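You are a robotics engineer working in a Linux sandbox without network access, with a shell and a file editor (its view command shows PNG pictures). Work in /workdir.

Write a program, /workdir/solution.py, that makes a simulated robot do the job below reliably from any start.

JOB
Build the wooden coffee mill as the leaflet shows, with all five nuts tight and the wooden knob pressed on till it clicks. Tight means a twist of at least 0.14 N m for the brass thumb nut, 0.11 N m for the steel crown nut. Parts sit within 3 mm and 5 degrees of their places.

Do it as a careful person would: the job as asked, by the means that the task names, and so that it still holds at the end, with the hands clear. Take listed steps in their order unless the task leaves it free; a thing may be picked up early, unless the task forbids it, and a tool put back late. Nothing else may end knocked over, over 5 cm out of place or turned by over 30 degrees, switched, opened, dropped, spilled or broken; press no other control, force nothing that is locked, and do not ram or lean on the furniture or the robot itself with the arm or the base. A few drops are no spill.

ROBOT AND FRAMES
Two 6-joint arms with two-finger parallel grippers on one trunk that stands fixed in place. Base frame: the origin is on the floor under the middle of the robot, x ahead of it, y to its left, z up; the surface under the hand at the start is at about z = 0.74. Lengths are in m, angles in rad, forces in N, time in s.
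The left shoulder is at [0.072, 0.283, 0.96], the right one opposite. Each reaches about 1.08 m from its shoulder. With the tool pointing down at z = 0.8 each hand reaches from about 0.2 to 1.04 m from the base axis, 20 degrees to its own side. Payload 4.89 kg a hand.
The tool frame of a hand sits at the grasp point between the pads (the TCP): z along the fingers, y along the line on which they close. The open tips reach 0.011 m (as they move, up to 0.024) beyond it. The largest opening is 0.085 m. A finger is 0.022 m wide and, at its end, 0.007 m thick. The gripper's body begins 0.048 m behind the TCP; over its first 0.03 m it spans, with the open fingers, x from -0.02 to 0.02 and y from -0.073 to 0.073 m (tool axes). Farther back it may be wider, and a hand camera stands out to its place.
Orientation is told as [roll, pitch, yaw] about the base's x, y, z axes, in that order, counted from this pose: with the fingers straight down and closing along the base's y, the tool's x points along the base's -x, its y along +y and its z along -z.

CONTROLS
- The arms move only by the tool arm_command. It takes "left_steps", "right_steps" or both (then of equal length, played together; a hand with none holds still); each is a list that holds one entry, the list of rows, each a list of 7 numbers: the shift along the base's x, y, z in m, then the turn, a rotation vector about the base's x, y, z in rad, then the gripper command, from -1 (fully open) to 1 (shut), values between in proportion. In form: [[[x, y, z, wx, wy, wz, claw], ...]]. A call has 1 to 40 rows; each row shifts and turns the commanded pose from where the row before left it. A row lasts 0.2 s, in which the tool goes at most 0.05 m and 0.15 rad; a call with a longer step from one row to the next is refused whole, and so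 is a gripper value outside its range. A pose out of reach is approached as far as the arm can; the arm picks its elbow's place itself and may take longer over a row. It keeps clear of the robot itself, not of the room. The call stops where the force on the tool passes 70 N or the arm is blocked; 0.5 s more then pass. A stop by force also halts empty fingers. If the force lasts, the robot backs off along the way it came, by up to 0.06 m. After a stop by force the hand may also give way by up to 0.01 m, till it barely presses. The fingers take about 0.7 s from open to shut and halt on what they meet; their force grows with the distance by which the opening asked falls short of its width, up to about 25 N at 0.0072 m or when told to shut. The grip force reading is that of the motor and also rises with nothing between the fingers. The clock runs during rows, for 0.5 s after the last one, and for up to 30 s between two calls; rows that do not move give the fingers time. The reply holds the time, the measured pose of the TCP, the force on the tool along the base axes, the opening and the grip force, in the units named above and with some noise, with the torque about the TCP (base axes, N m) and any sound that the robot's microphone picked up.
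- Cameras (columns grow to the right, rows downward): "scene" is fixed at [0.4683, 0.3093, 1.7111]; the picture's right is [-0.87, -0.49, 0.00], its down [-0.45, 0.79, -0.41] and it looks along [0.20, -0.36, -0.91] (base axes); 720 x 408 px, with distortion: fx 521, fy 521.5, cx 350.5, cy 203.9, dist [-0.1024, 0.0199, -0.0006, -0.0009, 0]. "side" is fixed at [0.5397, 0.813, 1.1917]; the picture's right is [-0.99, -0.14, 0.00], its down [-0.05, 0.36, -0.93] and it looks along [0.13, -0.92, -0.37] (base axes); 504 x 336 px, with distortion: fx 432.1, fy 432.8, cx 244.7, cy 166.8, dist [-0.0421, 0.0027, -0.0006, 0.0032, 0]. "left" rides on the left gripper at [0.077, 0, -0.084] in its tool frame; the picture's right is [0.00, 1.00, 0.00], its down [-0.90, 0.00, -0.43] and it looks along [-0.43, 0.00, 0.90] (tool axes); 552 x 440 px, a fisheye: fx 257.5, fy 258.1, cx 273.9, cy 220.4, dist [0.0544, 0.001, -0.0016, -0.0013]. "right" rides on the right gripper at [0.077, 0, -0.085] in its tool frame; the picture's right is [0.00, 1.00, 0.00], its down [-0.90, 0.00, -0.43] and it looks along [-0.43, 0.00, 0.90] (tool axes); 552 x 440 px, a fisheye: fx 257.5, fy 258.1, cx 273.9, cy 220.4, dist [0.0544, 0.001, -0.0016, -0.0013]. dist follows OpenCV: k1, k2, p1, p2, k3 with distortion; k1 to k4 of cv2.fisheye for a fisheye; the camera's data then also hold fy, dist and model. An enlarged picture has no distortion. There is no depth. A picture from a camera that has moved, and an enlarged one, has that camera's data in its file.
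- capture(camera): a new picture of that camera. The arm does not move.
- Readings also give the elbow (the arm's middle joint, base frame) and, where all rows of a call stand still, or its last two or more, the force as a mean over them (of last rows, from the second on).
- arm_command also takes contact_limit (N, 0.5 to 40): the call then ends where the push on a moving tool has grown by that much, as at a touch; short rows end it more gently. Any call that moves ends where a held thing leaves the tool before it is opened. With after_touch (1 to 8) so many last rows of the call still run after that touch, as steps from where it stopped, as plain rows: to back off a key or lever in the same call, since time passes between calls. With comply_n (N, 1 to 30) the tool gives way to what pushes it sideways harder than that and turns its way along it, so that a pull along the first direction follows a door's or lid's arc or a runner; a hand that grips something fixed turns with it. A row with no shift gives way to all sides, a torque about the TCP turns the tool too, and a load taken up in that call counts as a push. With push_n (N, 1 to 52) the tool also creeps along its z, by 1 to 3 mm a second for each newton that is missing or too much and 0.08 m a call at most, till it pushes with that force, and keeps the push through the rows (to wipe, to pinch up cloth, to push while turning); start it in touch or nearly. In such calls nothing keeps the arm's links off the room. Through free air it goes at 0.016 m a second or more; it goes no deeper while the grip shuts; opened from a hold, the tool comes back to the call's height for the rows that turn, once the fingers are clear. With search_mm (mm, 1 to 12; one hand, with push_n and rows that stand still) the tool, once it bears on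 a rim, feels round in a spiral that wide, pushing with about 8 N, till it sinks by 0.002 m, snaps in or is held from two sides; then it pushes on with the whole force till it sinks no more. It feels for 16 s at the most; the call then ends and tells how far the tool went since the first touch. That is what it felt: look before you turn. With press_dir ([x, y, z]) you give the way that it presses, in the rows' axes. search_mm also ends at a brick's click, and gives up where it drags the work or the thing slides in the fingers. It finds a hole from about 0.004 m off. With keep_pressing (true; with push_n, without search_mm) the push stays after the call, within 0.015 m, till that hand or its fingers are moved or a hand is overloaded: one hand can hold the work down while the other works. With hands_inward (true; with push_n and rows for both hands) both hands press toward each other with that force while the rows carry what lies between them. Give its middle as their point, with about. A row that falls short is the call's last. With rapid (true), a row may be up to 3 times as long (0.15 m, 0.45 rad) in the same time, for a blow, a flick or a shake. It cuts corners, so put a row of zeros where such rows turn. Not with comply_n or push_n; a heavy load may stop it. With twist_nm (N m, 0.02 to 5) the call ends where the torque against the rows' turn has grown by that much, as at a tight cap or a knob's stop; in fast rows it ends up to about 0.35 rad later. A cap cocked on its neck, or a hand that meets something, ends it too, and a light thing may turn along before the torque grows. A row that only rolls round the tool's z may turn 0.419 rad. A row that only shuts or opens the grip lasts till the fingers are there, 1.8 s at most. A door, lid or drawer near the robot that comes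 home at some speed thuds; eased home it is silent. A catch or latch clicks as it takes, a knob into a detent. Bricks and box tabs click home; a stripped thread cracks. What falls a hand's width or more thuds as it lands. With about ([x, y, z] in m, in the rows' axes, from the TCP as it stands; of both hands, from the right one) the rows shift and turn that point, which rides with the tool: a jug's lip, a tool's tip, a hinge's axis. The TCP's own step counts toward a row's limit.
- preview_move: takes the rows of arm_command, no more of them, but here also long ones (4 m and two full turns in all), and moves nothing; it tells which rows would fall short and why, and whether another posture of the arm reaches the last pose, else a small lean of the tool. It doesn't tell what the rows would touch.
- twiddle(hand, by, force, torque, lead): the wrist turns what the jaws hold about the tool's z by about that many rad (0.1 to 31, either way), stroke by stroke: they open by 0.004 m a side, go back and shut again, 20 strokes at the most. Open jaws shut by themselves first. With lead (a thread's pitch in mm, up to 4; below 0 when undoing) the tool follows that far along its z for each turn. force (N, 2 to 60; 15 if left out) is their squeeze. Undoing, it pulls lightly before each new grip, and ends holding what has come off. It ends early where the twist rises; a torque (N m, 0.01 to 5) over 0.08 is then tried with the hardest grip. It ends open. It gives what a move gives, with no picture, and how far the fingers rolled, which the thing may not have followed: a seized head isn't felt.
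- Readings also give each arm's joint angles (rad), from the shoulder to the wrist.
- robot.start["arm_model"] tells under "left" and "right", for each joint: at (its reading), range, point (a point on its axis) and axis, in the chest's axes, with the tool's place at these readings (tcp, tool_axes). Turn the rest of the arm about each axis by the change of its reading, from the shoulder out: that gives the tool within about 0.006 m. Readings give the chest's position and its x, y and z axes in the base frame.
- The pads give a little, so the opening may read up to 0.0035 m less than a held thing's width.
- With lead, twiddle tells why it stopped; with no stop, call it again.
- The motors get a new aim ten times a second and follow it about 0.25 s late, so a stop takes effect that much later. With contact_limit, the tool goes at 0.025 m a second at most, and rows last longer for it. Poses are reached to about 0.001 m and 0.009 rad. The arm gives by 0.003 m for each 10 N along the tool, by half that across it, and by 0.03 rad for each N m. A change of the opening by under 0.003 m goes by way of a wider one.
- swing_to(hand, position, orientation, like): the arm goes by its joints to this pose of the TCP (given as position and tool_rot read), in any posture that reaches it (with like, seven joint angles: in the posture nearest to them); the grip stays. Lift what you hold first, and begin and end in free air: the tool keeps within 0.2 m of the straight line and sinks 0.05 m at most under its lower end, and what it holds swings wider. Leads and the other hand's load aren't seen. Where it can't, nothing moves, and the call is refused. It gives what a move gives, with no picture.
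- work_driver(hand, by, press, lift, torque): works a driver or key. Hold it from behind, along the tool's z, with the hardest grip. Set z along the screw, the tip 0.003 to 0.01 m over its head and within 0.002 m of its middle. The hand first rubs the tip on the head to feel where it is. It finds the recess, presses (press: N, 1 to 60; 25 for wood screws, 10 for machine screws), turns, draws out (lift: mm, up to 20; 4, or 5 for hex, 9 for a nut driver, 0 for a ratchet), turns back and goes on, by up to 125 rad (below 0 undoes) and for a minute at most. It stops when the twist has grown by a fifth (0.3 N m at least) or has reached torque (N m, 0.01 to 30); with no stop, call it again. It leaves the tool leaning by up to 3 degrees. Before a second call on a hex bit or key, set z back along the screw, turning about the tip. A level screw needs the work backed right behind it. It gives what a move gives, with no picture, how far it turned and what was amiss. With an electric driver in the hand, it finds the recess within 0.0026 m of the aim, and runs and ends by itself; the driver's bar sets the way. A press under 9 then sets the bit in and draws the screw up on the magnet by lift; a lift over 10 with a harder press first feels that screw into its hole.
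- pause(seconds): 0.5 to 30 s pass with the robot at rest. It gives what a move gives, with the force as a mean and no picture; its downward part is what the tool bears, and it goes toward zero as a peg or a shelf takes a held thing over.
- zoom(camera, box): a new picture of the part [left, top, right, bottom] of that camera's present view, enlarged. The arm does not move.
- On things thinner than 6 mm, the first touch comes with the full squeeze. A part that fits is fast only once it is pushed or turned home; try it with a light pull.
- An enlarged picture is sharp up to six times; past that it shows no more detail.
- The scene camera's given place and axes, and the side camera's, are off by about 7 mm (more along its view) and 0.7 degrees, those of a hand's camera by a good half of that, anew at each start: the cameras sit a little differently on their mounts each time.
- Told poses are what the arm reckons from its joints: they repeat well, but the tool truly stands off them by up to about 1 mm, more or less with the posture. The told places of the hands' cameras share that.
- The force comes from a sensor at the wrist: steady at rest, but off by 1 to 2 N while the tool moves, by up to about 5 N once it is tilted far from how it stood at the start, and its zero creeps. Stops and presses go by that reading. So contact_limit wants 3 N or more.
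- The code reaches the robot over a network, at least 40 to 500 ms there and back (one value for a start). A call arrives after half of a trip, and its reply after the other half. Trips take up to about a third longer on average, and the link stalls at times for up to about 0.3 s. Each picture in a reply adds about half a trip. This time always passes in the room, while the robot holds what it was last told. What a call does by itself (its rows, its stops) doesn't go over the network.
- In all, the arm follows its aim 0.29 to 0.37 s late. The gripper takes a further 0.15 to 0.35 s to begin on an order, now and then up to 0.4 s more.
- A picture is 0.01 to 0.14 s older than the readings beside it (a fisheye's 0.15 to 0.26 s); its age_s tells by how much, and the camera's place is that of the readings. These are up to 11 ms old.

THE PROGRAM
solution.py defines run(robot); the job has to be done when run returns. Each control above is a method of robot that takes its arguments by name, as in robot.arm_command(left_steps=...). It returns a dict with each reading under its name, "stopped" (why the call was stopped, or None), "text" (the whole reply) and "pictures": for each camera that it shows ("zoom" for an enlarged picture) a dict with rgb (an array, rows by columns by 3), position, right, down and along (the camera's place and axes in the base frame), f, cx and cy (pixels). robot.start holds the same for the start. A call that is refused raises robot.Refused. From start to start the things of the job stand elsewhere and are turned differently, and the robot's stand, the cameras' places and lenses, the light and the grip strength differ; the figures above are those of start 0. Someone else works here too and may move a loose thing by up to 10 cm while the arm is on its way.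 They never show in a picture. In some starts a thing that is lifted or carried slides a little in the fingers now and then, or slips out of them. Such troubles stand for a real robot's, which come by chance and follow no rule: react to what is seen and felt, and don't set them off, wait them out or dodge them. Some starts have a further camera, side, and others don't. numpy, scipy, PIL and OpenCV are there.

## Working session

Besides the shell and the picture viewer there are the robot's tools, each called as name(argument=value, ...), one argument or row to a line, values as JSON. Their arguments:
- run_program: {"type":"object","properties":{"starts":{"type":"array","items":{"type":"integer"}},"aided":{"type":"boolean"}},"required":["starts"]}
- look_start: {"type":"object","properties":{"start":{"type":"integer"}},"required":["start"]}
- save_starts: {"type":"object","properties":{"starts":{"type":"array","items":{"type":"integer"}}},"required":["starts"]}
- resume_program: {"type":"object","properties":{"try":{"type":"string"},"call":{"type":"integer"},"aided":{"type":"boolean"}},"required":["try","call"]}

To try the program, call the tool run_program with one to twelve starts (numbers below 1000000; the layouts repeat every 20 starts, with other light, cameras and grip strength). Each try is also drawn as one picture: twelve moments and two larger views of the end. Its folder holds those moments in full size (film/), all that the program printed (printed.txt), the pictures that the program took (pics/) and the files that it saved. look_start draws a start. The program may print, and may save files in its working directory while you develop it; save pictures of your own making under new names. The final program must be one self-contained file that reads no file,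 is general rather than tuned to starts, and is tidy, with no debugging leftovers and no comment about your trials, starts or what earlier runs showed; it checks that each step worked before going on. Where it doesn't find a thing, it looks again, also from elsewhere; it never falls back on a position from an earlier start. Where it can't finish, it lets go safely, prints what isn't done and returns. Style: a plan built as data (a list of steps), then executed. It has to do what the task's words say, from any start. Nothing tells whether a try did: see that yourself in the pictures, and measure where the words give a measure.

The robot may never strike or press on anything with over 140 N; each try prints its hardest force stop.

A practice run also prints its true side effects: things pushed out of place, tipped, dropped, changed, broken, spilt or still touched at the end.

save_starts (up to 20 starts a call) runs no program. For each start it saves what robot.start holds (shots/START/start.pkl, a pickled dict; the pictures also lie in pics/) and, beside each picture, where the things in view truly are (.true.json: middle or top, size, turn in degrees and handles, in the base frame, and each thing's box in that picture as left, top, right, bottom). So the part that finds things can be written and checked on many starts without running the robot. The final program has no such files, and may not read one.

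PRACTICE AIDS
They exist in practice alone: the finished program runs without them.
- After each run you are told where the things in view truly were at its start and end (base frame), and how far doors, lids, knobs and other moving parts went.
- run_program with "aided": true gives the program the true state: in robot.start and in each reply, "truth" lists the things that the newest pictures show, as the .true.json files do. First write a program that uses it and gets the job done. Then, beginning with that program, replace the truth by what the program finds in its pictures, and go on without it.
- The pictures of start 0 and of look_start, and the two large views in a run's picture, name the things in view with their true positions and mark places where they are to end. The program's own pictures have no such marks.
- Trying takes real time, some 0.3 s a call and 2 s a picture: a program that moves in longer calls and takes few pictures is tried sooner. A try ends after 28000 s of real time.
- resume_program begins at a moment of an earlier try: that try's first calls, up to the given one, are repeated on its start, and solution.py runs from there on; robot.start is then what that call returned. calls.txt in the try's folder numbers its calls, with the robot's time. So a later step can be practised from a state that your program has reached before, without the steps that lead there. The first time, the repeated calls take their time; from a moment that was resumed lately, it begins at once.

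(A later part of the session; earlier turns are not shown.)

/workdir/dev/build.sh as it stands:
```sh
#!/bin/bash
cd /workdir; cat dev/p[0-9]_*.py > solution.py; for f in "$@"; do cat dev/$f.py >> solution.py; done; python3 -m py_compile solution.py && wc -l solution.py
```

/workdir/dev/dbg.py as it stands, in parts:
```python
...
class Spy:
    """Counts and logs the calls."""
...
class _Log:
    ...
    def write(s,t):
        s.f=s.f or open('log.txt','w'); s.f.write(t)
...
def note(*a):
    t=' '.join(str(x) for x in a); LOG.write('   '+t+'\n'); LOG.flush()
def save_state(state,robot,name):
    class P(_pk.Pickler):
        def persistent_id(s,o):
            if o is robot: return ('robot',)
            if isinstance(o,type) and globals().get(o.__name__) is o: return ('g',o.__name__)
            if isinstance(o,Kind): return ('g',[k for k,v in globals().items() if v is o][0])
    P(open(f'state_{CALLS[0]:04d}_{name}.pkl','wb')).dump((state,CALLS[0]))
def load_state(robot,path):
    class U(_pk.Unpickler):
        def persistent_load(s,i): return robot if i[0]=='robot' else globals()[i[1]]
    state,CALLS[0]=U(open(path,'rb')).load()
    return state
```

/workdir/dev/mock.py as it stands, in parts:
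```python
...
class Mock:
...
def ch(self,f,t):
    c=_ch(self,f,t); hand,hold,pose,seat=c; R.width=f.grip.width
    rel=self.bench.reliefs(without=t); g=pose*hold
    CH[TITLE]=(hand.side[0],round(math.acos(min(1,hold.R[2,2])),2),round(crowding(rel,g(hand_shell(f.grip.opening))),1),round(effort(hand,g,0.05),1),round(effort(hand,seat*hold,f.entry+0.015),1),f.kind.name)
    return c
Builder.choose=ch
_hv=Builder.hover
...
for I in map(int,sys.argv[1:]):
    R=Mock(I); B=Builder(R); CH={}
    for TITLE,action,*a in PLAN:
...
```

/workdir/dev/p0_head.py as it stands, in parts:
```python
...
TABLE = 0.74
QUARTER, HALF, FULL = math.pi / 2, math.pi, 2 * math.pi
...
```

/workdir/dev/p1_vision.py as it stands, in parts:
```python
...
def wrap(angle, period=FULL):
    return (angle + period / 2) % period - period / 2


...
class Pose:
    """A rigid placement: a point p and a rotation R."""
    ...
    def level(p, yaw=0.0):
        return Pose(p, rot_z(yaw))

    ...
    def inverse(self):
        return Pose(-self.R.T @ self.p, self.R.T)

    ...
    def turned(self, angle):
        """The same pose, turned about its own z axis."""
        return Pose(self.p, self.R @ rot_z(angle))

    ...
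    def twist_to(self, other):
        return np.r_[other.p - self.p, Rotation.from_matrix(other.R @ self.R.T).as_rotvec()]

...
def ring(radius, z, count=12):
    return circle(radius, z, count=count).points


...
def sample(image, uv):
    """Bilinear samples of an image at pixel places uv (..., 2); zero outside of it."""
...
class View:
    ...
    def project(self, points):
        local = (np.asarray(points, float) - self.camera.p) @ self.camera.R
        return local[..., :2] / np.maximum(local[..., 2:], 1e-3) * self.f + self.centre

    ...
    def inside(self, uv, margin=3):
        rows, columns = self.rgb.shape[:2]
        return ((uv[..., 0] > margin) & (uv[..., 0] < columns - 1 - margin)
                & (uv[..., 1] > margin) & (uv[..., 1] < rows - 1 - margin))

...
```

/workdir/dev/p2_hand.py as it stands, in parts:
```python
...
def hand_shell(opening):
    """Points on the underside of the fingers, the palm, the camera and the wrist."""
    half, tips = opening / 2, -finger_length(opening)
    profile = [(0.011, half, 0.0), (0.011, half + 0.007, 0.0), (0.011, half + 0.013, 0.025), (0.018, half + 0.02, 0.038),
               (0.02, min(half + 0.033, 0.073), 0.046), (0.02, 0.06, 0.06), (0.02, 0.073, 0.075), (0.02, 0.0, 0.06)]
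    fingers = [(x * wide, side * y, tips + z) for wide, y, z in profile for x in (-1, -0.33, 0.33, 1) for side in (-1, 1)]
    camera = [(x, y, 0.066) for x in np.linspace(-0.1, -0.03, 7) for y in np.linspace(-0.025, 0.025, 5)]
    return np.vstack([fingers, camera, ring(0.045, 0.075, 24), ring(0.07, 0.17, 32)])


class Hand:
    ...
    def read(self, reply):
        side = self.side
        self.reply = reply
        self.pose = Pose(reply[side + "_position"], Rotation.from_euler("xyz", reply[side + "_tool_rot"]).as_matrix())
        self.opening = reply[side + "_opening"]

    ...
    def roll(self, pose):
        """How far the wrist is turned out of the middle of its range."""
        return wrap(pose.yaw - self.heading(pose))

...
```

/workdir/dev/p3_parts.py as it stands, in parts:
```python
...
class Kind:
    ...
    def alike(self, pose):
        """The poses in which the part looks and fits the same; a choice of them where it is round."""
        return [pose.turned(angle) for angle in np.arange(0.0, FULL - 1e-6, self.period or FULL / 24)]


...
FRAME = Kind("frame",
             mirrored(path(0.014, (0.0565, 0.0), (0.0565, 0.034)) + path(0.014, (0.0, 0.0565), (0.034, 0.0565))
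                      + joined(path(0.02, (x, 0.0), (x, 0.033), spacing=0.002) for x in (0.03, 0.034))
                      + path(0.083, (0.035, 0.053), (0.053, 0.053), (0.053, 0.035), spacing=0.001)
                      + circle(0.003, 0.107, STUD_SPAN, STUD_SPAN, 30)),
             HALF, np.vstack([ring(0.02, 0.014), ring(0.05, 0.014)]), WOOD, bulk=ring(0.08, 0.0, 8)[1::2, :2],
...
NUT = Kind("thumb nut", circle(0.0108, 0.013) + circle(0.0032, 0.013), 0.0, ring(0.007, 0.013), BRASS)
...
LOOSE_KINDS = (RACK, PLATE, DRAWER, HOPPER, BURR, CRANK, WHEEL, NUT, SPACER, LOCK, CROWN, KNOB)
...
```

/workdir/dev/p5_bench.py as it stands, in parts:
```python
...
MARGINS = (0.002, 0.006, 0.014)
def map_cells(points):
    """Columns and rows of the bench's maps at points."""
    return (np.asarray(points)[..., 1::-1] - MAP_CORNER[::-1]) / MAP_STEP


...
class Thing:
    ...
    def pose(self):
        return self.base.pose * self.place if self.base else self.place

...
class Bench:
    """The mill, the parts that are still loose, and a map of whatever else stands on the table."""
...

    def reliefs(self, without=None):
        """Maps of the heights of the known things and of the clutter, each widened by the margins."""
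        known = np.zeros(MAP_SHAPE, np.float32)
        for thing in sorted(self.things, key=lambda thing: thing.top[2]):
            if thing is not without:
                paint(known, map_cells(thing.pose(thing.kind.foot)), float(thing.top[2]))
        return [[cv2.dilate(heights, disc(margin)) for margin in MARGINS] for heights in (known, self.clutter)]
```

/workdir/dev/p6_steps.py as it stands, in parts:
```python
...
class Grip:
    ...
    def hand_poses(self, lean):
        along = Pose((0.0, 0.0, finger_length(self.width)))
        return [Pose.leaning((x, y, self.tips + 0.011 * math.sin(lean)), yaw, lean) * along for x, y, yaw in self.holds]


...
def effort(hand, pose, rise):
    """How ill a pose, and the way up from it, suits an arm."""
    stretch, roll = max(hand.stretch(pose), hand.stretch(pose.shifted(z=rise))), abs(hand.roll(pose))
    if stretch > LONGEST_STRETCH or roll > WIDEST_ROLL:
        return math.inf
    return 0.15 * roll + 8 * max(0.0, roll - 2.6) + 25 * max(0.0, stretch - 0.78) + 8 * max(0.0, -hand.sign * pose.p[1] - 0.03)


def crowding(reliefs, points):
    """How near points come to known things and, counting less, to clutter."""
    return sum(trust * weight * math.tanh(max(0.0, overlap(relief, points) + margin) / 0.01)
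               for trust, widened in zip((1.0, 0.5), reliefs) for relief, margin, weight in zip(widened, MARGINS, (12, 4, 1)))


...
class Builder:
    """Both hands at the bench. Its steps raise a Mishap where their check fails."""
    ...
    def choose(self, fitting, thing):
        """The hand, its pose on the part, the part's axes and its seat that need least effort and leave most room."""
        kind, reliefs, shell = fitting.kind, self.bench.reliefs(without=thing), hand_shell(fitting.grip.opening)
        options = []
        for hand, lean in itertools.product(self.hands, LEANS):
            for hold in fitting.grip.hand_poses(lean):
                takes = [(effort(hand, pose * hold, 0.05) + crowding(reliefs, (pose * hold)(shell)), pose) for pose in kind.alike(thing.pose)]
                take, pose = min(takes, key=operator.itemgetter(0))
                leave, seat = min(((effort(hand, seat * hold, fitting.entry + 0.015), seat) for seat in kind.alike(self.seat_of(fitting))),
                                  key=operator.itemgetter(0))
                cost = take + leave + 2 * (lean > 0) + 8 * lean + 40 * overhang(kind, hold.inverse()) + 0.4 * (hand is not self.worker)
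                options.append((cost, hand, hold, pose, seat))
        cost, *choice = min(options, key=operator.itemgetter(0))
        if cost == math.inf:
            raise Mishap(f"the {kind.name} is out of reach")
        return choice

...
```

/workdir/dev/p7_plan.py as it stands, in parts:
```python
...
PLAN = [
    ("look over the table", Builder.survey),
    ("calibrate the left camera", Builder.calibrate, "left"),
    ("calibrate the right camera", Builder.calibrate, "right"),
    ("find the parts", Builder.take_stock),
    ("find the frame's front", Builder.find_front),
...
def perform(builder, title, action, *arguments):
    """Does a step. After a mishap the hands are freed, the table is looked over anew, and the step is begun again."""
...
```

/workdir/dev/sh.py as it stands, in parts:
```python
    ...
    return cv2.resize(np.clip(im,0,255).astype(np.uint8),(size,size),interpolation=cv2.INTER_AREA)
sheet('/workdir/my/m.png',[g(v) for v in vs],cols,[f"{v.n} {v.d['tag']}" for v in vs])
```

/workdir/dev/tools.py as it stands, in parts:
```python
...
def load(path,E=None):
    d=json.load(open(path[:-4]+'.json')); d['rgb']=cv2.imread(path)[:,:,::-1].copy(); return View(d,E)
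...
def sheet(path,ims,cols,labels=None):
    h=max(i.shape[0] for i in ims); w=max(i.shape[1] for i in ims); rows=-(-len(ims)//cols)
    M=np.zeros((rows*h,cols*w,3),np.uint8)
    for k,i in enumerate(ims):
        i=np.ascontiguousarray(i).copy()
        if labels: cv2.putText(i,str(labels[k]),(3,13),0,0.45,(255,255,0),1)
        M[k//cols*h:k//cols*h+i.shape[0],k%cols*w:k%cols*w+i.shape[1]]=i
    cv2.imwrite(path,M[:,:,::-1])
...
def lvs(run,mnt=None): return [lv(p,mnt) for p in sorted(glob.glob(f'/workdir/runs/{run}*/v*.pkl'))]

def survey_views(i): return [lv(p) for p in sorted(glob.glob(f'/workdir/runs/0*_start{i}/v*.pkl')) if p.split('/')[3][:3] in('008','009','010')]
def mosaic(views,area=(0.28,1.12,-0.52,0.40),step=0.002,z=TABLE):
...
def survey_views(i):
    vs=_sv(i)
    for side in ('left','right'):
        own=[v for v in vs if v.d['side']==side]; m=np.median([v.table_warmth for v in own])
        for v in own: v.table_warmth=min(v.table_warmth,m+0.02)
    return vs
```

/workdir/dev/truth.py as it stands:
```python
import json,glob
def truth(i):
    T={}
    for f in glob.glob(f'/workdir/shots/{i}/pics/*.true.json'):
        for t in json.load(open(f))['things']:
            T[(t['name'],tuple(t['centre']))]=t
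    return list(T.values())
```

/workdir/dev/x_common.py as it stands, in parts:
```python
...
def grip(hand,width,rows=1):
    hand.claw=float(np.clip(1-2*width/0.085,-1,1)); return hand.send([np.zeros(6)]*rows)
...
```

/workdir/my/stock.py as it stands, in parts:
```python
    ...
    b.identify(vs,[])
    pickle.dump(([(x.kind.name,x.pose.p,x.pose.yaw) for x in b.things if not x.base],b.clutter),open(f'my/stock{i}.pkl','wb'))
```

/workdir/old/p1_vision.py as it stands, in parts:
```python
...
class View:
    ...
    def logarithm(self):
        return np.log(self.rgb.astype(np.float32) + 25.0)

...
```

```bash
cd /workdir; cat my/a.py; (time python3 dev/mock.py 0 1 2 3) 2>&1 | cut -c1-1200
```

```text
exec(open('/workdir/dev/tools.py').read())
import time
ims=[];res={}
NM={'mill frame':FRAME,'grounds drawer':DRAWER,'mill top plate':PLATE,'steel ring burr':BURR,'copper bean hopper':HOPPER,'steel spacer':SPACER,'notched grind wheel':WHEEL,'black lock ring':LOCK,'mill crank arm':CRANK,'brass thumb nut':NUT,'burr spindle':SPINDLE,'mill front rail':RAIL,'mill wall panel':PANEL}
for i in map(int,sys.argv[2:]):
    vs=survey_views(i); b=Bench(); t0=time.time(); b.identify(vs,[]); dt=time.time()-t0
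    bad=[]
    for t in truth(i):
        K=NM[t['name']]; c={CRANK:(0.031,0,0)}.get(K,(0,0,0))
        d=min([flat(x.pose(c)-t['centre']) for x in b.things if x.kind is K] or [9])
        if d>0.012: bad.append((K.name,round(d,3)))
    print(i,round(dt,1),bad,flush=True)
    res[i]=[(k,x.pose.p,x.pose.yaw) for x in b.things for k in [[n for n,v in globals().items() if v is x.kind and n.isupper() and len(n)>1][0]]],b.clutter
    area=(0.24,1.08,-0.52,0.42); st=0.002
    m=mosaic(vs,area,st).astype(float); m=np.clip(255*(m/np.percentile(m,99.5))**0.7,0,255).astype(np.uint8)
    xs=np.arange(area[1],area[0],-st); ys=np.arange(area[3],area[2],-st); P=np.dstack(np.meshgrid(xs,ys,indexing='ij'))
    c=sample(b.clutter,map_cells(P))>0.5; e=c^cv2.erode(np.uint8(c),np.ones((3,3))).astype(bool); m[c]=m[c]*0.75+np.array([60,0,0]); m[e]=(255,0,0)
    for x in b.things:
        if x.kind in (CROWN,KNOB,LOCK,SPACER): cv2.putText(m,x.kind.name[0].upper(),(int((area[3]-x.pose.p[1])/st)+6,int((area[1]-x.pose.p[0])/st)-4),0,0.5,(0,255,0),2)
    ims.append(m)
sheet(f'my/{sys.argv[1]}.png',ims,4,sys.argv[2:]); pickle.dump(res,open(f'my/{sys.argv[1]}.pkl','wb'))
0 t=1256 calls=463 pics=138 llllllrrrrrlrrrrrrr [('l', 0.0, 8.7, 0.2, 0.2, 'front rail'), ('l', 0.0, 0.0, np.float64(2.5), 0.1, 'top plate'), ('r', 0.2, 0.5, 0.1, 0.0, 'thumb nut')] ['ten thumb nut 4 look off 0.03 h 0.13', 'the spindle in look off 0.00 h 0.22', 'thumb nut 4 on its stud look off 0.03 h 0.13']
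1 t=1244 calls=457 pics=136 llllllrrrrrlrrrrrlr [('l', 0.0, 3.1, 0.3, np.float64(0.2), 'wall panel'), ('l', 0.0, 11.2, 0.3, 0.1, 'front rail'), ('r', 0.2, 8.5, np.float64(0.3), 0.0, 'thumb nut')] ['the spindle in look off 0.00 h 0.22', 'thumb nut 4 on its stud look off 0.02 h 0.34']
2 t=1245 calls=465 pics=138 llllllrrlrrlrlrrllr [('l', 0.0, 0.0, 0.0, 2.6, 'drawer'), ('l', 0.0, 8.7, 0.2, 0.2, 'front rail'), ('l', 0.2, 0.0, 0.0, 0.3, 'crank'), ('l', 0.2, 0.0, 0.1, 0.0, 'crown nut')] ['the spindle in look off 0.00 h 0.22']
3 t=1240 calls=458 pics=138 lllllrrrrrrrrrrrrrr [('l', 0.0, 8.1, 0.0, np.float64(0.8), 'drawer'), ('l', 0.12, 8.7, 0.2, np.float64(0.5), 'front rail'), ('r', 0.2, 0.9, 0.1, 0.0, 'thumb nut'), ('r', 0.2, 0.5, 0.1, 0.2, 'hopper'), ('r', 0.0, 2.5, 0.2, 0.0, 'spacer')] ['the spindle in look off 0.00 h 0.22']

real	0m28.460s
user	0m25.134s
sys	0m3.213s
```

```bash
cd /workdir; cat > my/c.py <<'E'
exec(open('/workdir/dev/tools.py').read())
KN={k.name:k for k in (FRAME,*LOOSE_KINDS)}
ims=[]
for i in map(int,sys.argv[1:]):
    vs=survey_views(i); L,cl=pickle.load(open(f'my/stock{i}.pkl','rb'))
    area=(0.24,1.08,-0.52,0.42); st=0.0015
    m=mosaic(vs,area,st).astype(float); m=np.clip(255*(m/np.percentile(m,99.5))**0.7,0,255).astype(np.uint8)
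    xs=np.arange(area[1],area[0],-st); ys=np.arange(area[3],area[2],-st); P=np.dstack(np.meshgrid(xs,ys,indexing='ij'))
    h=sample(cl,map_cells(P))-TABLE
    for lvl,col in ((0,(255,0,0)),(0.05,(255,128,0)),(0.1,(255,255,0))):
        c=h>lvl; e=c^cv2.erode(np.uint8(c),np.ones((3,3))).astype(bool); m[e]=col
    for n,p,y in L: cv2.putText(m,n.split()[-1][:3] if n!='crown nut' else 'crown',(int((area[3]-p[1])/st)+6,int((area[1]-p[0])/st)-4),0,0.45,(0,255,0),1)
    ims.append(m)
sheet('my/m.png',ims,2,sys.argv[1:])
E
python3 my/c.py 0 1 2 3
```

```text
(no output)
```

View /workdir/my/m.png

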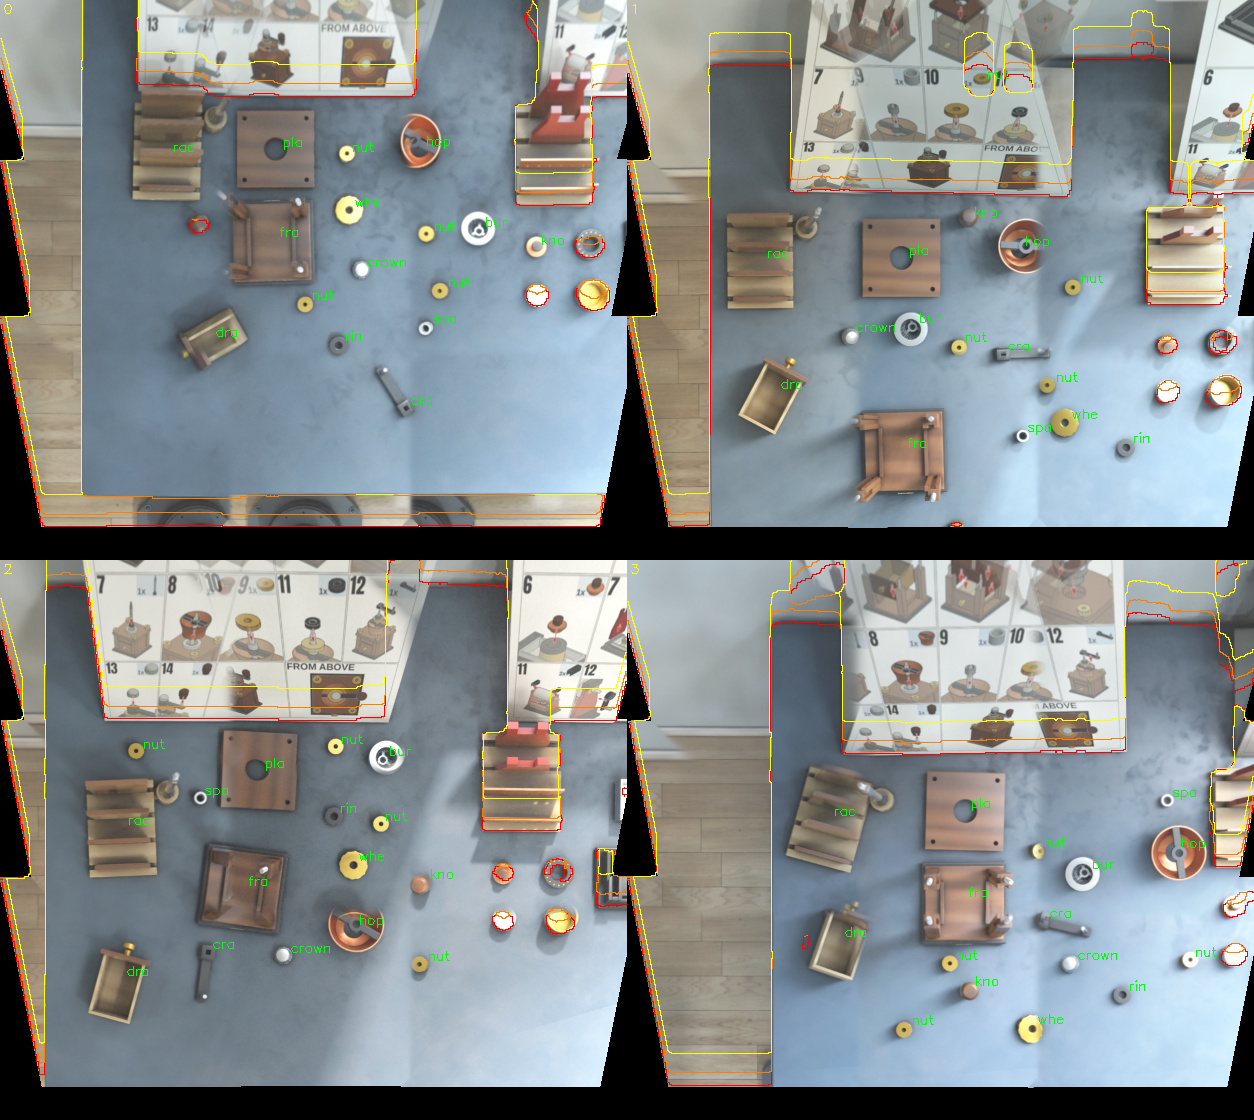

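```bash
cd /workdir; python3 - <<'E'
import re
s=open('dev/mock.py').read()
s=s.replace("""    return c
Builder.choose=ch""","""    if os.environ.get('WHY') and (CH[TITLE][1]>0 or CH[TITLE][2]>2) and TITLE not in SEEN:
        SEEN.add(TITLE); sh=hand_shell(f.grip.opening); best=[]
        for h0 in f.grip.hand_poses(0.0):
            for p in f.kind.alike(t.pose):
                best.append((effort(hand,p*h0,0.05)+crowding(rel,(p*h0)(sh)),effort(hand,p*h0,0.05),p*h0))
        c0,e0,g0=min(best,key=lambda b:b[0]); P=g0(sh); why=[]
        for nm,ws in zip('kc',rel):
            for r,m in zip(ws,MARGINS):
                o=sample(r,map_cells(P))-P[:,2]; k=o.argmax()
                if o[k]+m>0: why.append((nm,m,round(float(o[k]),3),sh[k].round(3).tolist(),P[k].round(2).tolist()))
        print('  WHY',TITLE,CH[TITLE][:3],round(c0,1),round(e0,1),t.pose.p.round(2),why[:2])
    return c
SEEN=set()
Builder.choose=ch""").replace("R=Mock(I);","SEEN.clear(); R=Mock(I);")
open('dev/mock.py','w').write(s)
E
WHY=1 python3 dev/mock.py 0 2 3 4 5 6 2>&1 | grep WHY | grep -v rail | cut -c1-400
```

```text
  WHY put thumb nut 3 on its stud ('r', 0.2, 0.5) 10.4 0.0 [ 0.62 -0.04  0.74] [('k', 0.002, 0.004, [0.045, 0.0, 0.075], [0.66, -0.02, 0.84]), ('k', 0.006, 0.004, [0.045, 0.0, 0.075], [0.66, -0.02, 0.84])]
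  WHY put the crank on ('l', 0.2, 0.0) 15.4 0.0 [0.49 0.11 0.74] [('k', 0.002, 0.012, [0.045, 0.0, 0.075], [0.54, 0.1, 0.84]), ('k', 0.006, 0.012, [0.045, 0.0, 0.075], [0.54, 0.1, 0.84])]
  WHY put the crown nut on ('l', 0.2, 0.0) 15.6 0.1 [ 0.49 -0.01  0.74] [('k', 0.002, 0.013, [0.039, 0.022, 0.075], [0.52, 0.02, 0.84]), ('k', 0.006, 0.013, [0.043, 0.012, 0.075], [0.53, 0.01, 0.84])]
  WHY put the drawer in ('l', 0.0, 8.1) 8.1 0.0 [0.51 0.1  0.74] [('c', 0.002, 0.015, [-0.004, 0.043, -0.016], [0.51, 0.15, 0.77]), ('c', 0.006, 0.027, [0.004, 0.043, -0.016], [0.52, 0.15, 0.77])]
  WHY put thumb nut 1 on its stud ('r', 0.2, 0.9) 10.4 0.1 [ 0.48 -0.06  0.74] [('k', 0.002, 0.004, [0.045, 0.0, 0.075], [0.52, -0.06, 0.84]), ('k', 0.006, 0.004, [0.045, 0.0, 0.075], [0.52, -0.06, 0.84])]
  WHY put the hopper on ('r', 0.2, 0.5) 7.4 0.0 [ 0.64 -0.4   0.74] [('c', 0.002, 0.009, [0.02, -0.06, 0.037], [0.67, -0.46, 0.83]), ('c', 0.006, 0.019, [0.02, -0.06, 0.037], [0.67, -0.46, 0.83])]
  WHY put the spacer on ('r', 0.0, 2.5) 2.7 0.2 [ 0.72 -0.39  0.74] [('c', 0.006, 0.026, [0.07, 0.0, 0.17], [0.74, -0.46, 0.94]), ('c', 0.014, 0.06, [0.069, 0.014, 0.17], [0.75, -0.45, 0.94])]
  WHY put thumb nut 2 on its stud ('r', 0.0, 2.5) 2.6 0.1 [ 0.82 -0.23  0.74] [('c', 0.006, 0.128, [0.02, -0.073, 0.052], [0.79, -0.3, 0.82]), ('c', 0.014, 0.16, [0.02, -0.06, 0.037], [0.79, -0.29, 0.8])]
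  WHY put the lock ring on ('r', 0.2, 0.0) 15.7 0.1 [ 0.6  -0.14  0.74] [('k', 0.002, 0.013, [0.039, 0.022, 0.075], [0.6, -0.09, 0.84]), ('k', 0.006, 0.013, [0.043, 0.012, 0.075], [0.62, -0.09, 0.84])]
  WHY put the hopper on ('r', 0.0, 8.5) 8.5 0.0 [ 0.81 -0.29  0.74] [('c', 0.002, 0.161, [0.02, -0.073, 0.052], [0.81, -0.37, 0.85]), ('c', 0.006, 0.171, [0.02, -0.06, 0.037], [0.82, -0.35, 0.83])]
```

```bash
cd /workdir; python3 - <<'E'
s=open('dev/p2_hand.py').read()
s=s.replace("ring(0.045, 0.075, 24), ring(0.07, 0.17, 32)","ring(0.032, 0.08, 16), ring(0.044, 0.1, 24), ring(0.07, 0.17, 32)")
open('dev/p2_hand.py','w').write(s)
s=open('dev/p5_bench.py').read()
s=s.replace("def reliefs(self, without=None):","def reliefs(self, without=()):").replace("if thing is not without:","if thing not in without:")
open('dev/p5_bench.py','w').write(s)
s=open('dev/p6_steps.py').read()
s=s.replace("self.bench.reliefs(without=thing)","self.bench.reliefs((thing, thing.base))")
open('dev/p6_steps.py','w').write(s)
s=open('dev/mock.py').read()
s=s.replace("reliefs(without=t)","reliefs((t,t.base))")
open('dev/mock.py','w').write(s)
s=open('dev/dbg.py').read()
s+='''
def _who(k): return k.name
_locate=locate
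def locate(view,kind,guess,reach,turn=0.0):
    s,p=_locate(view,kind,guess,reach,turn)
    note(f'locate {kind.name} v{CALLS[0]} score {s:.2f} at {p.p[:2]} yaw {math.degrees(p.yaw):.1f} moved {((p.p-guess.p)*1000)[:2].round(1)} {math.degrees(wrap(p.yaw-guess.yaw)):.1f}')
    return s,p
_choose=Builder.choose
def _choose2(self,f,t):
    c=_choose(self,f,t); hand,hold,pose,seat=c
    note(f'choose {f.kind.name} {hand.side} lean {math.acos(min(1,hold.R[2,2])):.2f} crowd {crowding(self.bench.reliefs((t,t.base)),(pose*hold)(hand_shell(f.grip.opening))):.1f} rolls {hand.roll(pose*hold):.2f} {hand.roll(seat*hold):.2f}')
    return c
Builder.choose=_choose2
_lower=Builder.lower
def _lower2(self,hand,f,mouth,seat,groping):
    r=_lower(self,hand,f,mouth,seat,groping); e=((hand.pose*hand.load.held).p-seat.p)*1000
    note(f'LOWER {f.kind.name} {r} off {e.round(1)}'); SUM.append(f'{f.kind.name.split()[-1]}:{hand.side[0]}{e[2]:.1f}'+('' if r else '!'))
    return r
Builder.lower=_lower2
_cand=Bench.candidates
_search=search; LAST=[0]
def search(*a,**k):
    LAST[0]=_search(*a,**k); return LAST[0]
def _cand2(self,views,kind,others):
    r=_cand(self,views,kind,others); sc={id(p):s for s,p in LAST[0]}
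    note(f'cand {kind.name}',' '.join(f'{sc.get(id(p),0):.2f}({p.p[0]:.3f},{p.p[1]:.3f},{math.degrees(p.yaw):.0f})' for p in r[:6 if kind is NUT else 3]))
    return r
Bench.candidates=_cand2
SUM=[]
def run(robot):
    robot=Spy(robot); t0=_time.time()
    if CFG.get('state'):
        builder,first=load_state(robot,CFG['state']); _pk.dump(0,open('resumed','wb'))
        for hand in builder.hands: hand.read(robot.start)
    else: builder,first=Builder(robot),0
    global ATTEMPTS
    ATTEMPTS=CFG.get('attempts',ATTEMPTS)
    for index,step in enumerate(PLAN):
        if index<first or any(w in step[0] for w in CFG.get('skip',())): continue
        if index>=CFG.get('last',99): break
        TAG[0]=f's{index}'; note('=====',index,step[0],f'real {_time.time()-t0:.0f}', _time.strftime('%H:%M:%S'))
        views=builder.views
        if index>3: builder.views=[]
        if index>0 and (index>3 or CFG.get('last',99)<6): save_state((builder,index),robot,f's{index}')
        builder.views=views
        if not perform(builder,*step):
            print('FAILED',index,step[0]); break
        if step[1] is Builder.calibrate:
            h=[h for h in builder.hands if h.side==step[2]][0]; note('mount',h.told_mount.twist_to(h.mount)*1000)
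        if step[1] is Builder.find_front: note('front',getattr(builder,'contrasts',0),builder.bench.mill.pose.p,math.degrees(builder.bench.mill.pose.yaw))
    if 'after' in CFG: CFG['after'](builder)
    print(' '.join(SUM)); print(f'real {_time.time()-t0:.0f} s, calls {CALLS[0]}, sim {builder.hands[0].reply["time"]}',_time.strftime('%H:%M:%S'))
_print=print
def print(*a):
    _print(*a); note('PRINT',*a)
'''
open('dev/dbg.py','w').write(s)
E
echo "CFG=dict(last=5,attempts=1)" > dev/cfg.py; dev/build.sh dbg cfg; df -h /workdir | tail -1; du -sh runs
```

```text
1416 solution.py
/dev/vda        252G  2.2G   79G   3% /
593M	runs
```

run_program(
  starts=[29],
)

```text
start 29: the program ran to its end; ended at 155 s after 65 calls; force stops 0; side effects: none; picture: runs/021_start29/film.png
truly, at the start (base frame, m): mill frame middle [0.607, 0.106, 0.794], turned -83.0 degrees; grounds drawer middle [0.424, 0.155, 0.761], turned 15.0 degrees; mill wall panel middle [0.626, 0.31, 0.781], turned -88.0 degrees; mill wall panel middle [0.662, 0.312, 0.781], turned -88.0 degrees; mill wall panel middle [0.698, 0.313, 0.781], turned -88.0 degrees; mill front rail middle [0.59, 0.309, 0.759], turned -88.0 degrees; mill top plate middle [0.76, 0.128, 0.745], turned -88.0 degrees; steel ring burr middle [0.691, -0.147, 0.752], turned -173.0 degrees; burr spindle middle [0.696, 0.245, 0.806], turned -88.0 degrees; copper bean hopper middle [0.873, -0.177, 0.76], turned 164.0 degrees; steel spacer middle [0.533, -0.181, 0.746], turned -57.0 degrees; notched grind wheel middle [0.757, 0.008, 0.744], turned 92.0 degrees; black lock ring middle [0.766, -0.124, 0.744], turned 43.0 degrees; mill crank arm middle [0.671, -0.027, 0.753], turned 92.0 degrees; brass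 thumb nut middle [0.373, 0.024, 0.746], turned 149.0 degrees; brass thumb nut middle [0.659, -0.207, 0.746], turned 44.0 degrees
truly, at the end (base frame, m): mill frame middle [0.607, 0.106, 0.794], turned -83.0 degrees; grounds drawer middle [0.424, 0.155, 0.761], turned 15.0 degrees; mill wall panel middle [0.626, 0.31, 0.781], turned -88.0 degrees; mill wall panel middle [0.662, 0.312, 0.781], turned -88.0 degrees; mill wall panel middle [0.698, 0.313, 0.781], turned -88.0 degrees; mill front rail middle [0.59, 0.309, 0.759], turned -88.0 degrees; mill top plate middle [0.76, 0.128, 0.745], turned -88.0 degrees; steel ring burr middle [0.691, -0.147, 0.752], turned -173.0 degrees; burr spindle middle [0.696, 0.245, 0.806], turned -88.0 degrees; copper bean hopper middle [0.873, -0.177, 0.76], turned 164.0 degrees; steel spacer middle [0.533, -0.181, 0.746], turned -57.0 degrees; notched grind wheel middle [0.757, 0.008, 0.744], turned 92.0 degrees; black lock ring middle [0.766, -0.124, 0.744], turned 43.0 degrees; mill crank arm middle [0.671, -0.027, 0.753], turned 92.0 degrees; brass thumb nut middle [0.373, 0.024, 0.746], turned 149.0 degrees; brass thumb nut middle [0.659, -0.207, 0.746], turned 44.0 degrees

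real 232 s, calls 65, sim 154.7 21:09:06
```

run_program(
  starts=[35],
)

```text
start 35: the program ran to its end; ended at 168 s after 65 calls; force stops 0; side effects: none; picture: runs/022_start35/film.png
truly, at the start (base frame, m): mill frame middle [0.549, 0.049, 0.794], turned -30.0 degrees; grounds drawer middle [0.512, 0.237, 0.761], turned -128.0 degrees; mill wall panel middle [0.757, 0.178, 0.781], turned -101.0 degrees; mill wall panel middle [0.792, 0.171, 0.781], turned -101.0 degrees; mill wall panel middle [0.827, 0.165, 0.781], turned -101.0 degrees; mill front rail middle [0.721, 0.185, 0.759], turned -101.0 degrees; mill top plate middle [0.767, -0.018, 0.745], turned -93.0 degrees; steel ring burr middle [0.815, -0.169, 0.752], turned -98.0 degrees; burr spindle middle [0.811, 0.099, 0.806], turned -101.0 degrees; copper bean hopper middle [0.701, -0.266, 0.76], turned 178.0 degrees; steel spacer middle [0.533, -0.193, 0.746], turned 6.0 degrees; notched grind wheel middle [0.912, -0.284, 0.744], turned -141.0 degrees; black lock ring middle [0.669, -0.109, 0.744], turned 152.0 degrees; mill crank arm middle [0.727, -0.167, 0.753], turned -100.0 degrees; brass thumb nut middle [0.5, -0.143, 0.746], turned 177.0 degrees; brass thumb nut middle [0.455, -0.222, 0.746], turned -179.0 degrees
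truly, at the end (base frame, m): mill frame middle [0.549, 0.049, 0.794], turned -30.0 degrees; grounds drawer middle [0.512, 0.237, 0.761], turned -128.0 degrees; mill wall panel middle [0.757, 0.178, 0.781], turned -101.0 degrees; mill wall panel middle [0.792, 0.171, 0.781], turned -101.0 degrees; mill wall panel middle [0.827, 0.165, 0.781], turned -101.0 degrees; mill front rail middle [0.721, 0.185, 0.759], turned -101.0 degrees; mill top plate middle [0.767, -0.018, 0.745], turned -93.0 degrees; steel ring burr middle [0.815, -0.169, 0.752], turned -98.0 degrees; burr spindle middle [0.811, 0.099, 0.806], turned -101.0 degrees; copper bean hopper middle [0.701, -0.266, 0.76], turned 178.0 degrees; steel spacer middle [0.533, -0.193, 0.746], turned 6.0 degrees; notched grind wheel middle [0.912, -0.284, 0.744], turned -141.0 degrees; black lock ring middle [0.669, -0.109, 0.744], turned 152.0 degrees; mill crank arm middle [0.727, -0.167, 0.753], turned -100.0 degrees; brass thumb nut middle [0.5, -0.143, 0.746], turned 177.0 degrees; brass thumb nut middle [0.455, -0.222, 0.746], turned -179.0 degrees

real 192 s, calls 65, sim 167.7 21:13:20
```

```bash
cd /workdir; grep -v '^#\|  err' runs/021*/log.txt | cut -c1-220; grep -v '^#\|  err' runs/022*/log.txt | grep -v 'locate thumb' | cut -c1-220 | tail -32; grep -o '([0-9.]*s)' runs/021*/log.txt | tr -d '()s' | tr '\n' ' '
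```

```text
   ===== 0 look over the table real 0 21:05:14
   cand rack 0.76(0.649,0.311,-89) 0.59(0.621,0.108,-174) 0.57(0.743,-0.300,180)
   cand top plate 0.70(0.764,0.130,2) 0.51(0.723,-0.309,0) 0.47(0.612,0.112,7)
   cand frame 0.35(0.612,0.108,95) 0.16(0.723,-0.309,2) 0.16(0.495,0.425,90)
   cand drawer 0.64(0.428,0.157,15) 0.50(0.691,-0.287,180) 0.50(0.419,0.193,-165)
   cand hopper 0.80(0.868,-0.177,166) 0.32(0.685,-0.288,92) 0.31(0.355,0.422,105)
   cand ring burr 0.87(0.686,-0.149,0) 0.60(0.609,-0.364,0) 0.48(0.715,-0.497,0)
   cand crank 0.79(0.667,-0.059,91) 0.68(0.667,0.007,-90) 0.58(0.633,-0.445,179)
   cand grind wheel 0.80(0.752,0.007,0) 0.56(0.606,-0.282,0) 0.51(0.537,-0.360,0)
   cand thumb nut 0.95(0.458,-0.035,0) 0.95(0.368,0.025,0) 0.92(0.655,-0.206,0) 0.92(0.466,0.048,0) 0.50(0.595,-0.165,0) 0.46(1.025,-0.389,0)
   cand spacer 0.65(0.569,-0.050,0) 0.63(0.528,-0.183,0) 0.60(1.030,-0.018,0)
   cand lock ring 0.82(0.761,-0.126,0) 0.65(1.029,-0.020,0) 0.58(0.528,-0.180,0)
   cand crown nut 0.66(0.530,-0.182,0) 0.64(1.030,-0.018,0) 0.52(0.916,0.241,0)
   cand knob 0.78(0.597,-0.159,0) 0.70(0.607,-0.286,0) 0.56(1.015,-0.387,0)
   ===== 1 calibrate the left camera real 65 21:06:19
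   locate thumb nut v23 score 0.93 at [0.3717 0.0289] yaw 0.0 moved [3.7 3.9] 0.0
   locate thumb nut v25 score 0.91 at [0.3771 0.0281] yaw 0.0 moved [9.1 3.1] 0.0
   locate thumb nut v27 score 0.92 at [0.3761 0.0274] yaw 0.0 moved [8.1 2.4] 0.0
   locate thumb nut v29 score 0.94 at [0.3768 0.023 ] yaw 0.0 moved [ 8.8 -2. ] 0.0
   locate thumb nut v31 score 0.93 at [0.3765 0.0231] yaw 0.0 moved [ 8.5 -1.9] 0.0
   locate thumb nut v33 score 0.92 at [0.3768 0.0224] yaw 0.0 moved [ 8.8 -2.6] 0.0
   locate thumb nut v35 score 0.93 at [0.3719 0.0208] yaw 0.0 moved [ 3.9 -4.2] 0.0
   locate thumb nut v37 score 0.93 at [0.3719 0.0203] yaw 0.0 moved [ 3.9 -4.7] 0.0
   locate thumb nut v39 score 0.94 at [0.369  0.0246] yaw 0.0 moved [ 1.  -0.4] 0.0
   mount [-2.8303 -0.4225  1.0276  0.4042  7.7275  1.6335]
   ===== 2 calibrate the right camera real 124 21:07:18
   locate thumb nut v42 score 0.84 at [0.3774 0.0227] yaw 0.0 moved [ 9.4 -2.3] 0.0
   locate thumb nut v44 score 0.90 at [0.3747 0.02  ] yaw 0.0 moved [ 6.7 -5. ] 0.0
   locate thumb nut v46 score 0.83 at [0.3733 0.0207] yaw 0.0 moved [ 5.3 -4.3] 0.0
   locate thumb nut v48 score 0.89 at [0.3707 0.0214] yaw 0.0 moved [ 2.7 -3.6] 0.0
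   locate thumb nut v50 score 0.86 at [0.3719 0.0242] yaw 0.0 moved [ 3.9 -0.8] 0.0
   locate thumb nut v52 score 0.84 at [0.3683 0.0244] yaw 0.0 moved [ 0.3 -0.6] 0.0
   locate thumb nut v54 score 0.89 at [0.3709 0.0273] yaw 0.0 moved [2.9 2.3] 0.0
   locate thumb nut v56 score 0.90 at [0.3703 0.0265] yaw 0.0 moved [2.3 1.5] 0.0
   locate thumb nut v58 score 0.84 at [0.3755 0.0281] yaw 0.0 moved [7.5 3.1] 0.0
   mount [ 2.9312 -2.999  -5.8414  9.5066 -4.0153  2.7662]
   ===== 3 find the parts real 170 21:08:04
   cand rack 0.78(0.643,0.311,-89) 0.55(0.604,0.120,-81) 0.53(0.746,-0.299,180)
   cand top plate 0.95(0.758,0.129,2) 0.50(0.726,-0.308,0) 0.48(0.607,0.106,7)
   cand frame 0.48(0.607,0.106,97) 0.19(0.729,-0.308,0) 0.17(0.489,0.425,90)
   cand drawer 0.73(0.424,0.155,15) 0.52(0.413,0.190,-165) 0.49(0.658,0.441,180)
   cand hopper 0.84(0.872,-0.176,163) 0.30(0.355,0.424,88) 0.30(0.699,-0.290,88)
   cand ring burr 0.90(0.691,-0.147,0) 0.56(0.615,-0.362,0) 0.50(0.718,-0.493,0)
   cand crank 0.79(0.671,-0.057,91) 0.66(0.670,0.009,-90) 0.61(0.638,-0.442,179)
   cand grind wheel 0.83(0.757,0.008,0) 0.55(0.611,-0.282,0) 0.52(0.536,-0.365,0)
   cand thumb nut 0.95(0.462,-0.034,0) 0.94(0.373,0.025,0) 0.93(0.659,-0.206,0) 0.92(0.469,0.048,0) 0.56(0.601,-0.163,0) 0.47(1.028,-0.386,0)
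   cand spacer 0.78(0.534,-0.181,0) 0.66(0.575,-0.049,0) 0.61(1.033,-0.016,0)
   cand lock ring 0.80(0.767,-0.124,0) 0.63(1.032,-0.018,0) 0.60(0.573,-0.045,0)
   cand crown nut 0.78(0.576,-0.049,0) 0.64(1.033,-0.016,0) 0.52(0.909,0.241,0)
   cand knob 0.79(0.602,-0.156,0) 0.70(0.611,-0.286,0) 0.54(1.018,-0.384,0)
   ===== 4 find the frame's front real 191 21:08:25
   locate frame v61 score 0.47 at [0.6073 0.1058] yaw 97.2 moved [ 0.3 -0.2] -0.0
   front [np.float32(-0.0006169081), np.float32(0.0074959956)] [0.6073 0.1058 0.74  ] -82.78691447908513
   PRINT 
   PRINT real 232 s, calls 65, sim 154.7 21:09:06
   cand hopper 0.83(0.699,-0.261,180) 0.31(0.745,-0.377,88) 0.29(0.693,0.334,88)
   cand ring burr 0.83(0.815,-0.161,0) 0.59(0.660,-0.451,0) 0.47(0.590,-0.453,0)
   cand crank 0.67(0.733,-0.128,-103) 0.55(0.718,-0.196,77) 0.50(0.284,-0.086,-88)
   cand grind wheel 0.82(0.910,-0.278,0) 0.64(0.661,-0.377,0) 0.55(0.588,-0.464,0)
   cand thumb nut 0.93(0.514,-0.064,0) 0.90(0.452,-0.218,0) 0.90(0.580,-0.205,0) 0.87(0.501,-0.137,0) 0.49(0.531,-0.338,0) 0.45(0.532,-0.193,0)
   cand spacer 0.80(0.531,-0.190,0) 0.64(0.572,-0.061,0) 0.63(0.667,-0.099,0)
   cand lock ring 0.74(0.667,-0.103,0) 0.64(0.575,-0.065,0) 0.52(0.533,-0.339,0)
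   cand crown nut 0.81(0.573,-0.063,0) 0.58(0.660,-0.380,0) 0.52(0.532,-0.337,0)
   cand knob 0.76(0.535,-0.335,0) 0.76(0.658,-0.377,0) 0.55(1.026,-0.463,0)
   ===== 1 calibrate the left camera real 65 21:11:13
   mount [ 0.7072 -1.5756 -8.7361 -1.1697  2.9925  5.8573]
   ===== 2 calibrate the right camera real 109 21:11:57
   mount [-0.6931 -1.2252  5.5436 -8.5451 -4.7194 -5.1186]
   ===== 3 find the parts real 147 21:12:35
   cand rack 0.66(0.775,0.176,-101) 0.59(0.767,-0.417,5) 0.53(0.559,0.046,154)
   cand top plate 0.93(0.766,-0.017,87) 0.54(0.547,0.049,61) 0.45(0.794,-0.410,0)
   cand frame 0.41(0.548,0.049,149) 0.17(0.238,-0.161,0) 0.16(0.238,-0.454,177)
   cand drawer 0.77(0.512,0.237,-126) 0.52(0.247,0.090,-90) 0.51(0.244,-0.322,-90)
   cand hopper 0.86(0.702,-0.266,180) 0.32(0.690,0.331,92) 0.30(0.745,-0.385,85)
   cand ring burr 0.89(0.815,-0.168,0) 0.59(0.661,-0.458,0) 0.45(0.589,-0.460,0)
   cand crank 0.78(0.733,-0.136,-99) 0.57(0.721,-0.200,79) 0.49(1.030,-0.399,175)
   cand grind wheel 0.83(0.912,-0.283,0) 0.65(0.662,-0.382,0) 0.53(0.455,-0.221,0)
   cand thumb nut 0.95(0.513,-0.068,0) 0.95(0.500,-0.142,0) 0.91(0.455,-0.222,0) 0.91(0.581,-0.208,0) 0.49(0.533,-0.196,0) 0.49(0.531,-0.342,0)
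   cand spacer 0.85(0.532,-0.193,0) 0.62(0.573,-0.067,0) 0.61(0.669,-0.106,0)
   cand lock ring 0.76(0.669,-0.108,0) 0.65(0.576,-0.070,0) 0.52(0.533,-0.344,0)
   cand crown nut 0.80(0.573,-0.068,0) 0.57(0.661,-0.384,0) 0.49(0.532,-0.341,0)
   cand knob 0.75(0.536,-0.340,0) 0.74(0.660,-0.383,0) 0.52(1.031,-0.472,0)
   ===== 4 find the frame's front real 166 21:12:55
   locate frame v61 score 0.45 at [0.5491 0.0483] yaw 149.9 moved [ 0.6 -0.7] 0.6
   front [np.float32(-0.00020334497), np.float32(0.009817127)] [0.5491 0.0483 0.74  ] -30.05879386891708
   PRINT 
   PRINT real 192 s, calls 65, sim 167.7 21:13:20
3.5 2.8 2.3 2.0 3.5 3.9 2.6 2.2 2.8 2.6 2.0 17.9 5.6 3.4 1.9 3.2 1.8 1.4 2.9 1.4 3.7 6.4 7.7 3.9 2.4 2.0 1.1 1.5 2.1 1.8 3.8 23.6 5.5 3.0 2.6 
```

```bash
cd /workdir; cat > my/d.py <<'E'
exec(open('/workdir/dev/tools.py').read())
ims=[]
for run in ('021','022'):
    for v in lvs(run):
        if v.n>=60: ims.append(cv2.resize(v.rgb,(440,440)))
sheet('my/m.png',ims,3)
E
python3 my/d.py
```

```text
(no output)
```

View /workdir/my/m.png

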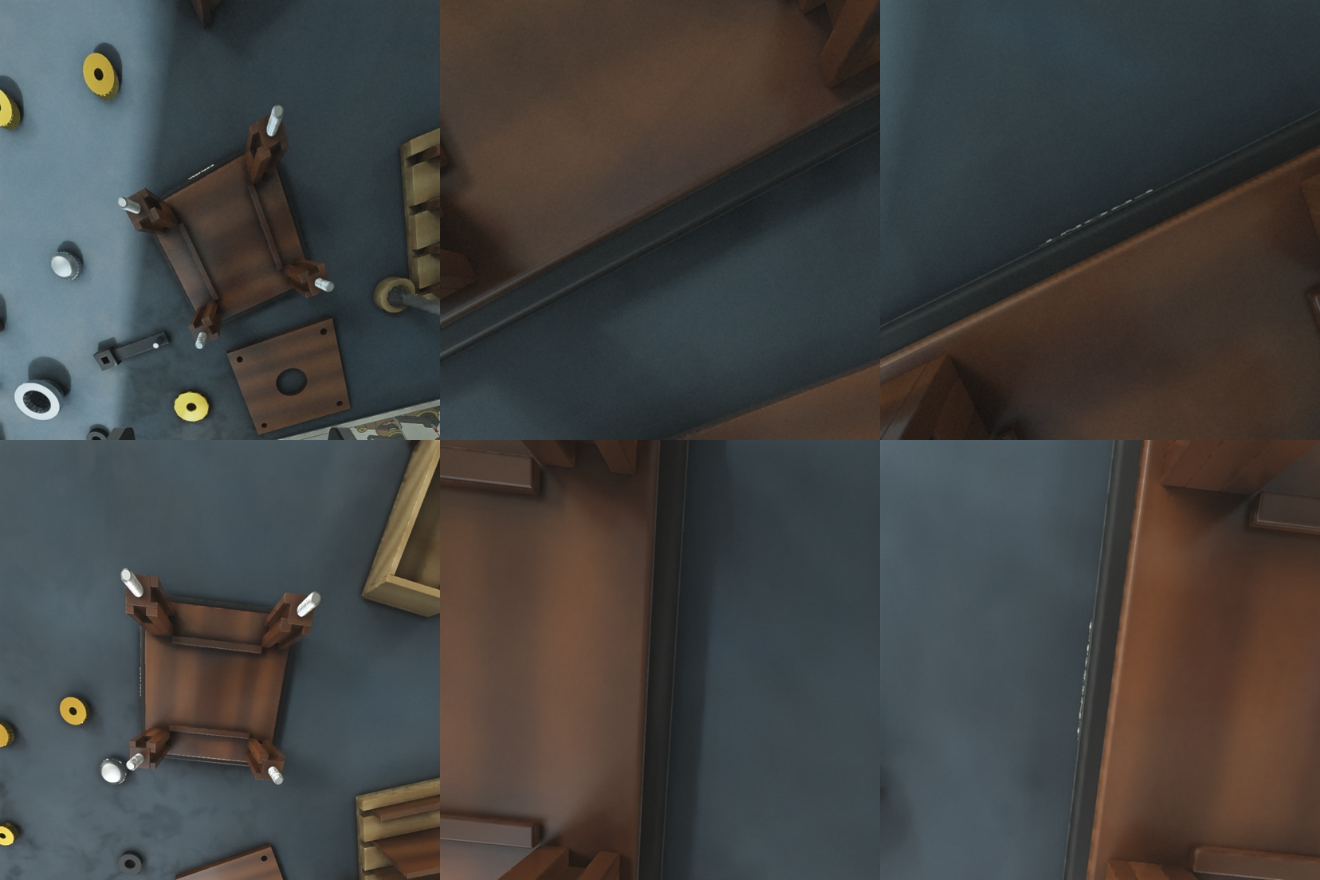

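```bash
cd /workdir; cat > my/d.py <<'E'
exec(open('/workdir/dev/tools.py').read())
ims=[]
for run,F in (('021',Pose.level((0.6073,0.1058,TABLE),math.radians(97.2))),('022',Pose.level((0.5491,0.0483,TABLE),math.radians(149.9)))):
    vs=lvs(run); cal={v.d['side']:Pose(v.d['mp'],v.d['mR']) for v in vs}; cal['right']=None
    for v in vs:
        if v.n<60 and v.d['side']=='left': v.camera=v.hand_pose*cal['left']
        if v.n<60 and v.d['side']=='right': continue
        for k,pose in enumerate((F,F.turned(HALF))):
            strip = pose(np.dstack([*np.meshgrid(np.linspace(-0.028, 0.028, 141), np.linspace(-0.066, -0.056, 26)), np.full((26, 141), 0.002)]))
            uv=v.project(strip)
            if not v.inside(uv).all(): continue
            L=sample(v.logarithm.min(2),uv); rise=(L-np.median(L,axis=1,keepdims=True)).max(0)
            c=pose.inverse()(v.camera.p)
            print(run,v.n,k,c.round(2),round(rise[50:91].mean()-np.r_[rise[:35],rise[-35:]].mean(),3))
            ims.append(cv2.resize(np.clip(sample(v.rgb,uv)*2.0,0,255).astype(np.uint8),None,fx=3,fy=3))
sheet('my/m.png',ims,3)
E
python3 my/d.py
```

```text
021 5 0 [ 0.16 -0.03  0.43] -0.088
021 61 0 [-0.    0.    0.29] -0.001
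021 61 1 [ 0.   -0.    0.29] 0.859
021 63 0 [ 0.   -0.07  0.2 ] -0.024
021 65 1 [ 0.   -0.08  0.22] 0.472
022 5 0 [ 0.05 -0.23  0.42] 0.01
022 61 0 [ 0.   -0.    0.28] 0.033
022 61 1 [-0.    0.    0.28] 0.243
022 63 0 [ 0.   -0.07  0.21] 0.032
022 65 1 [ 0.   -0.08  0.21] 0.284
```

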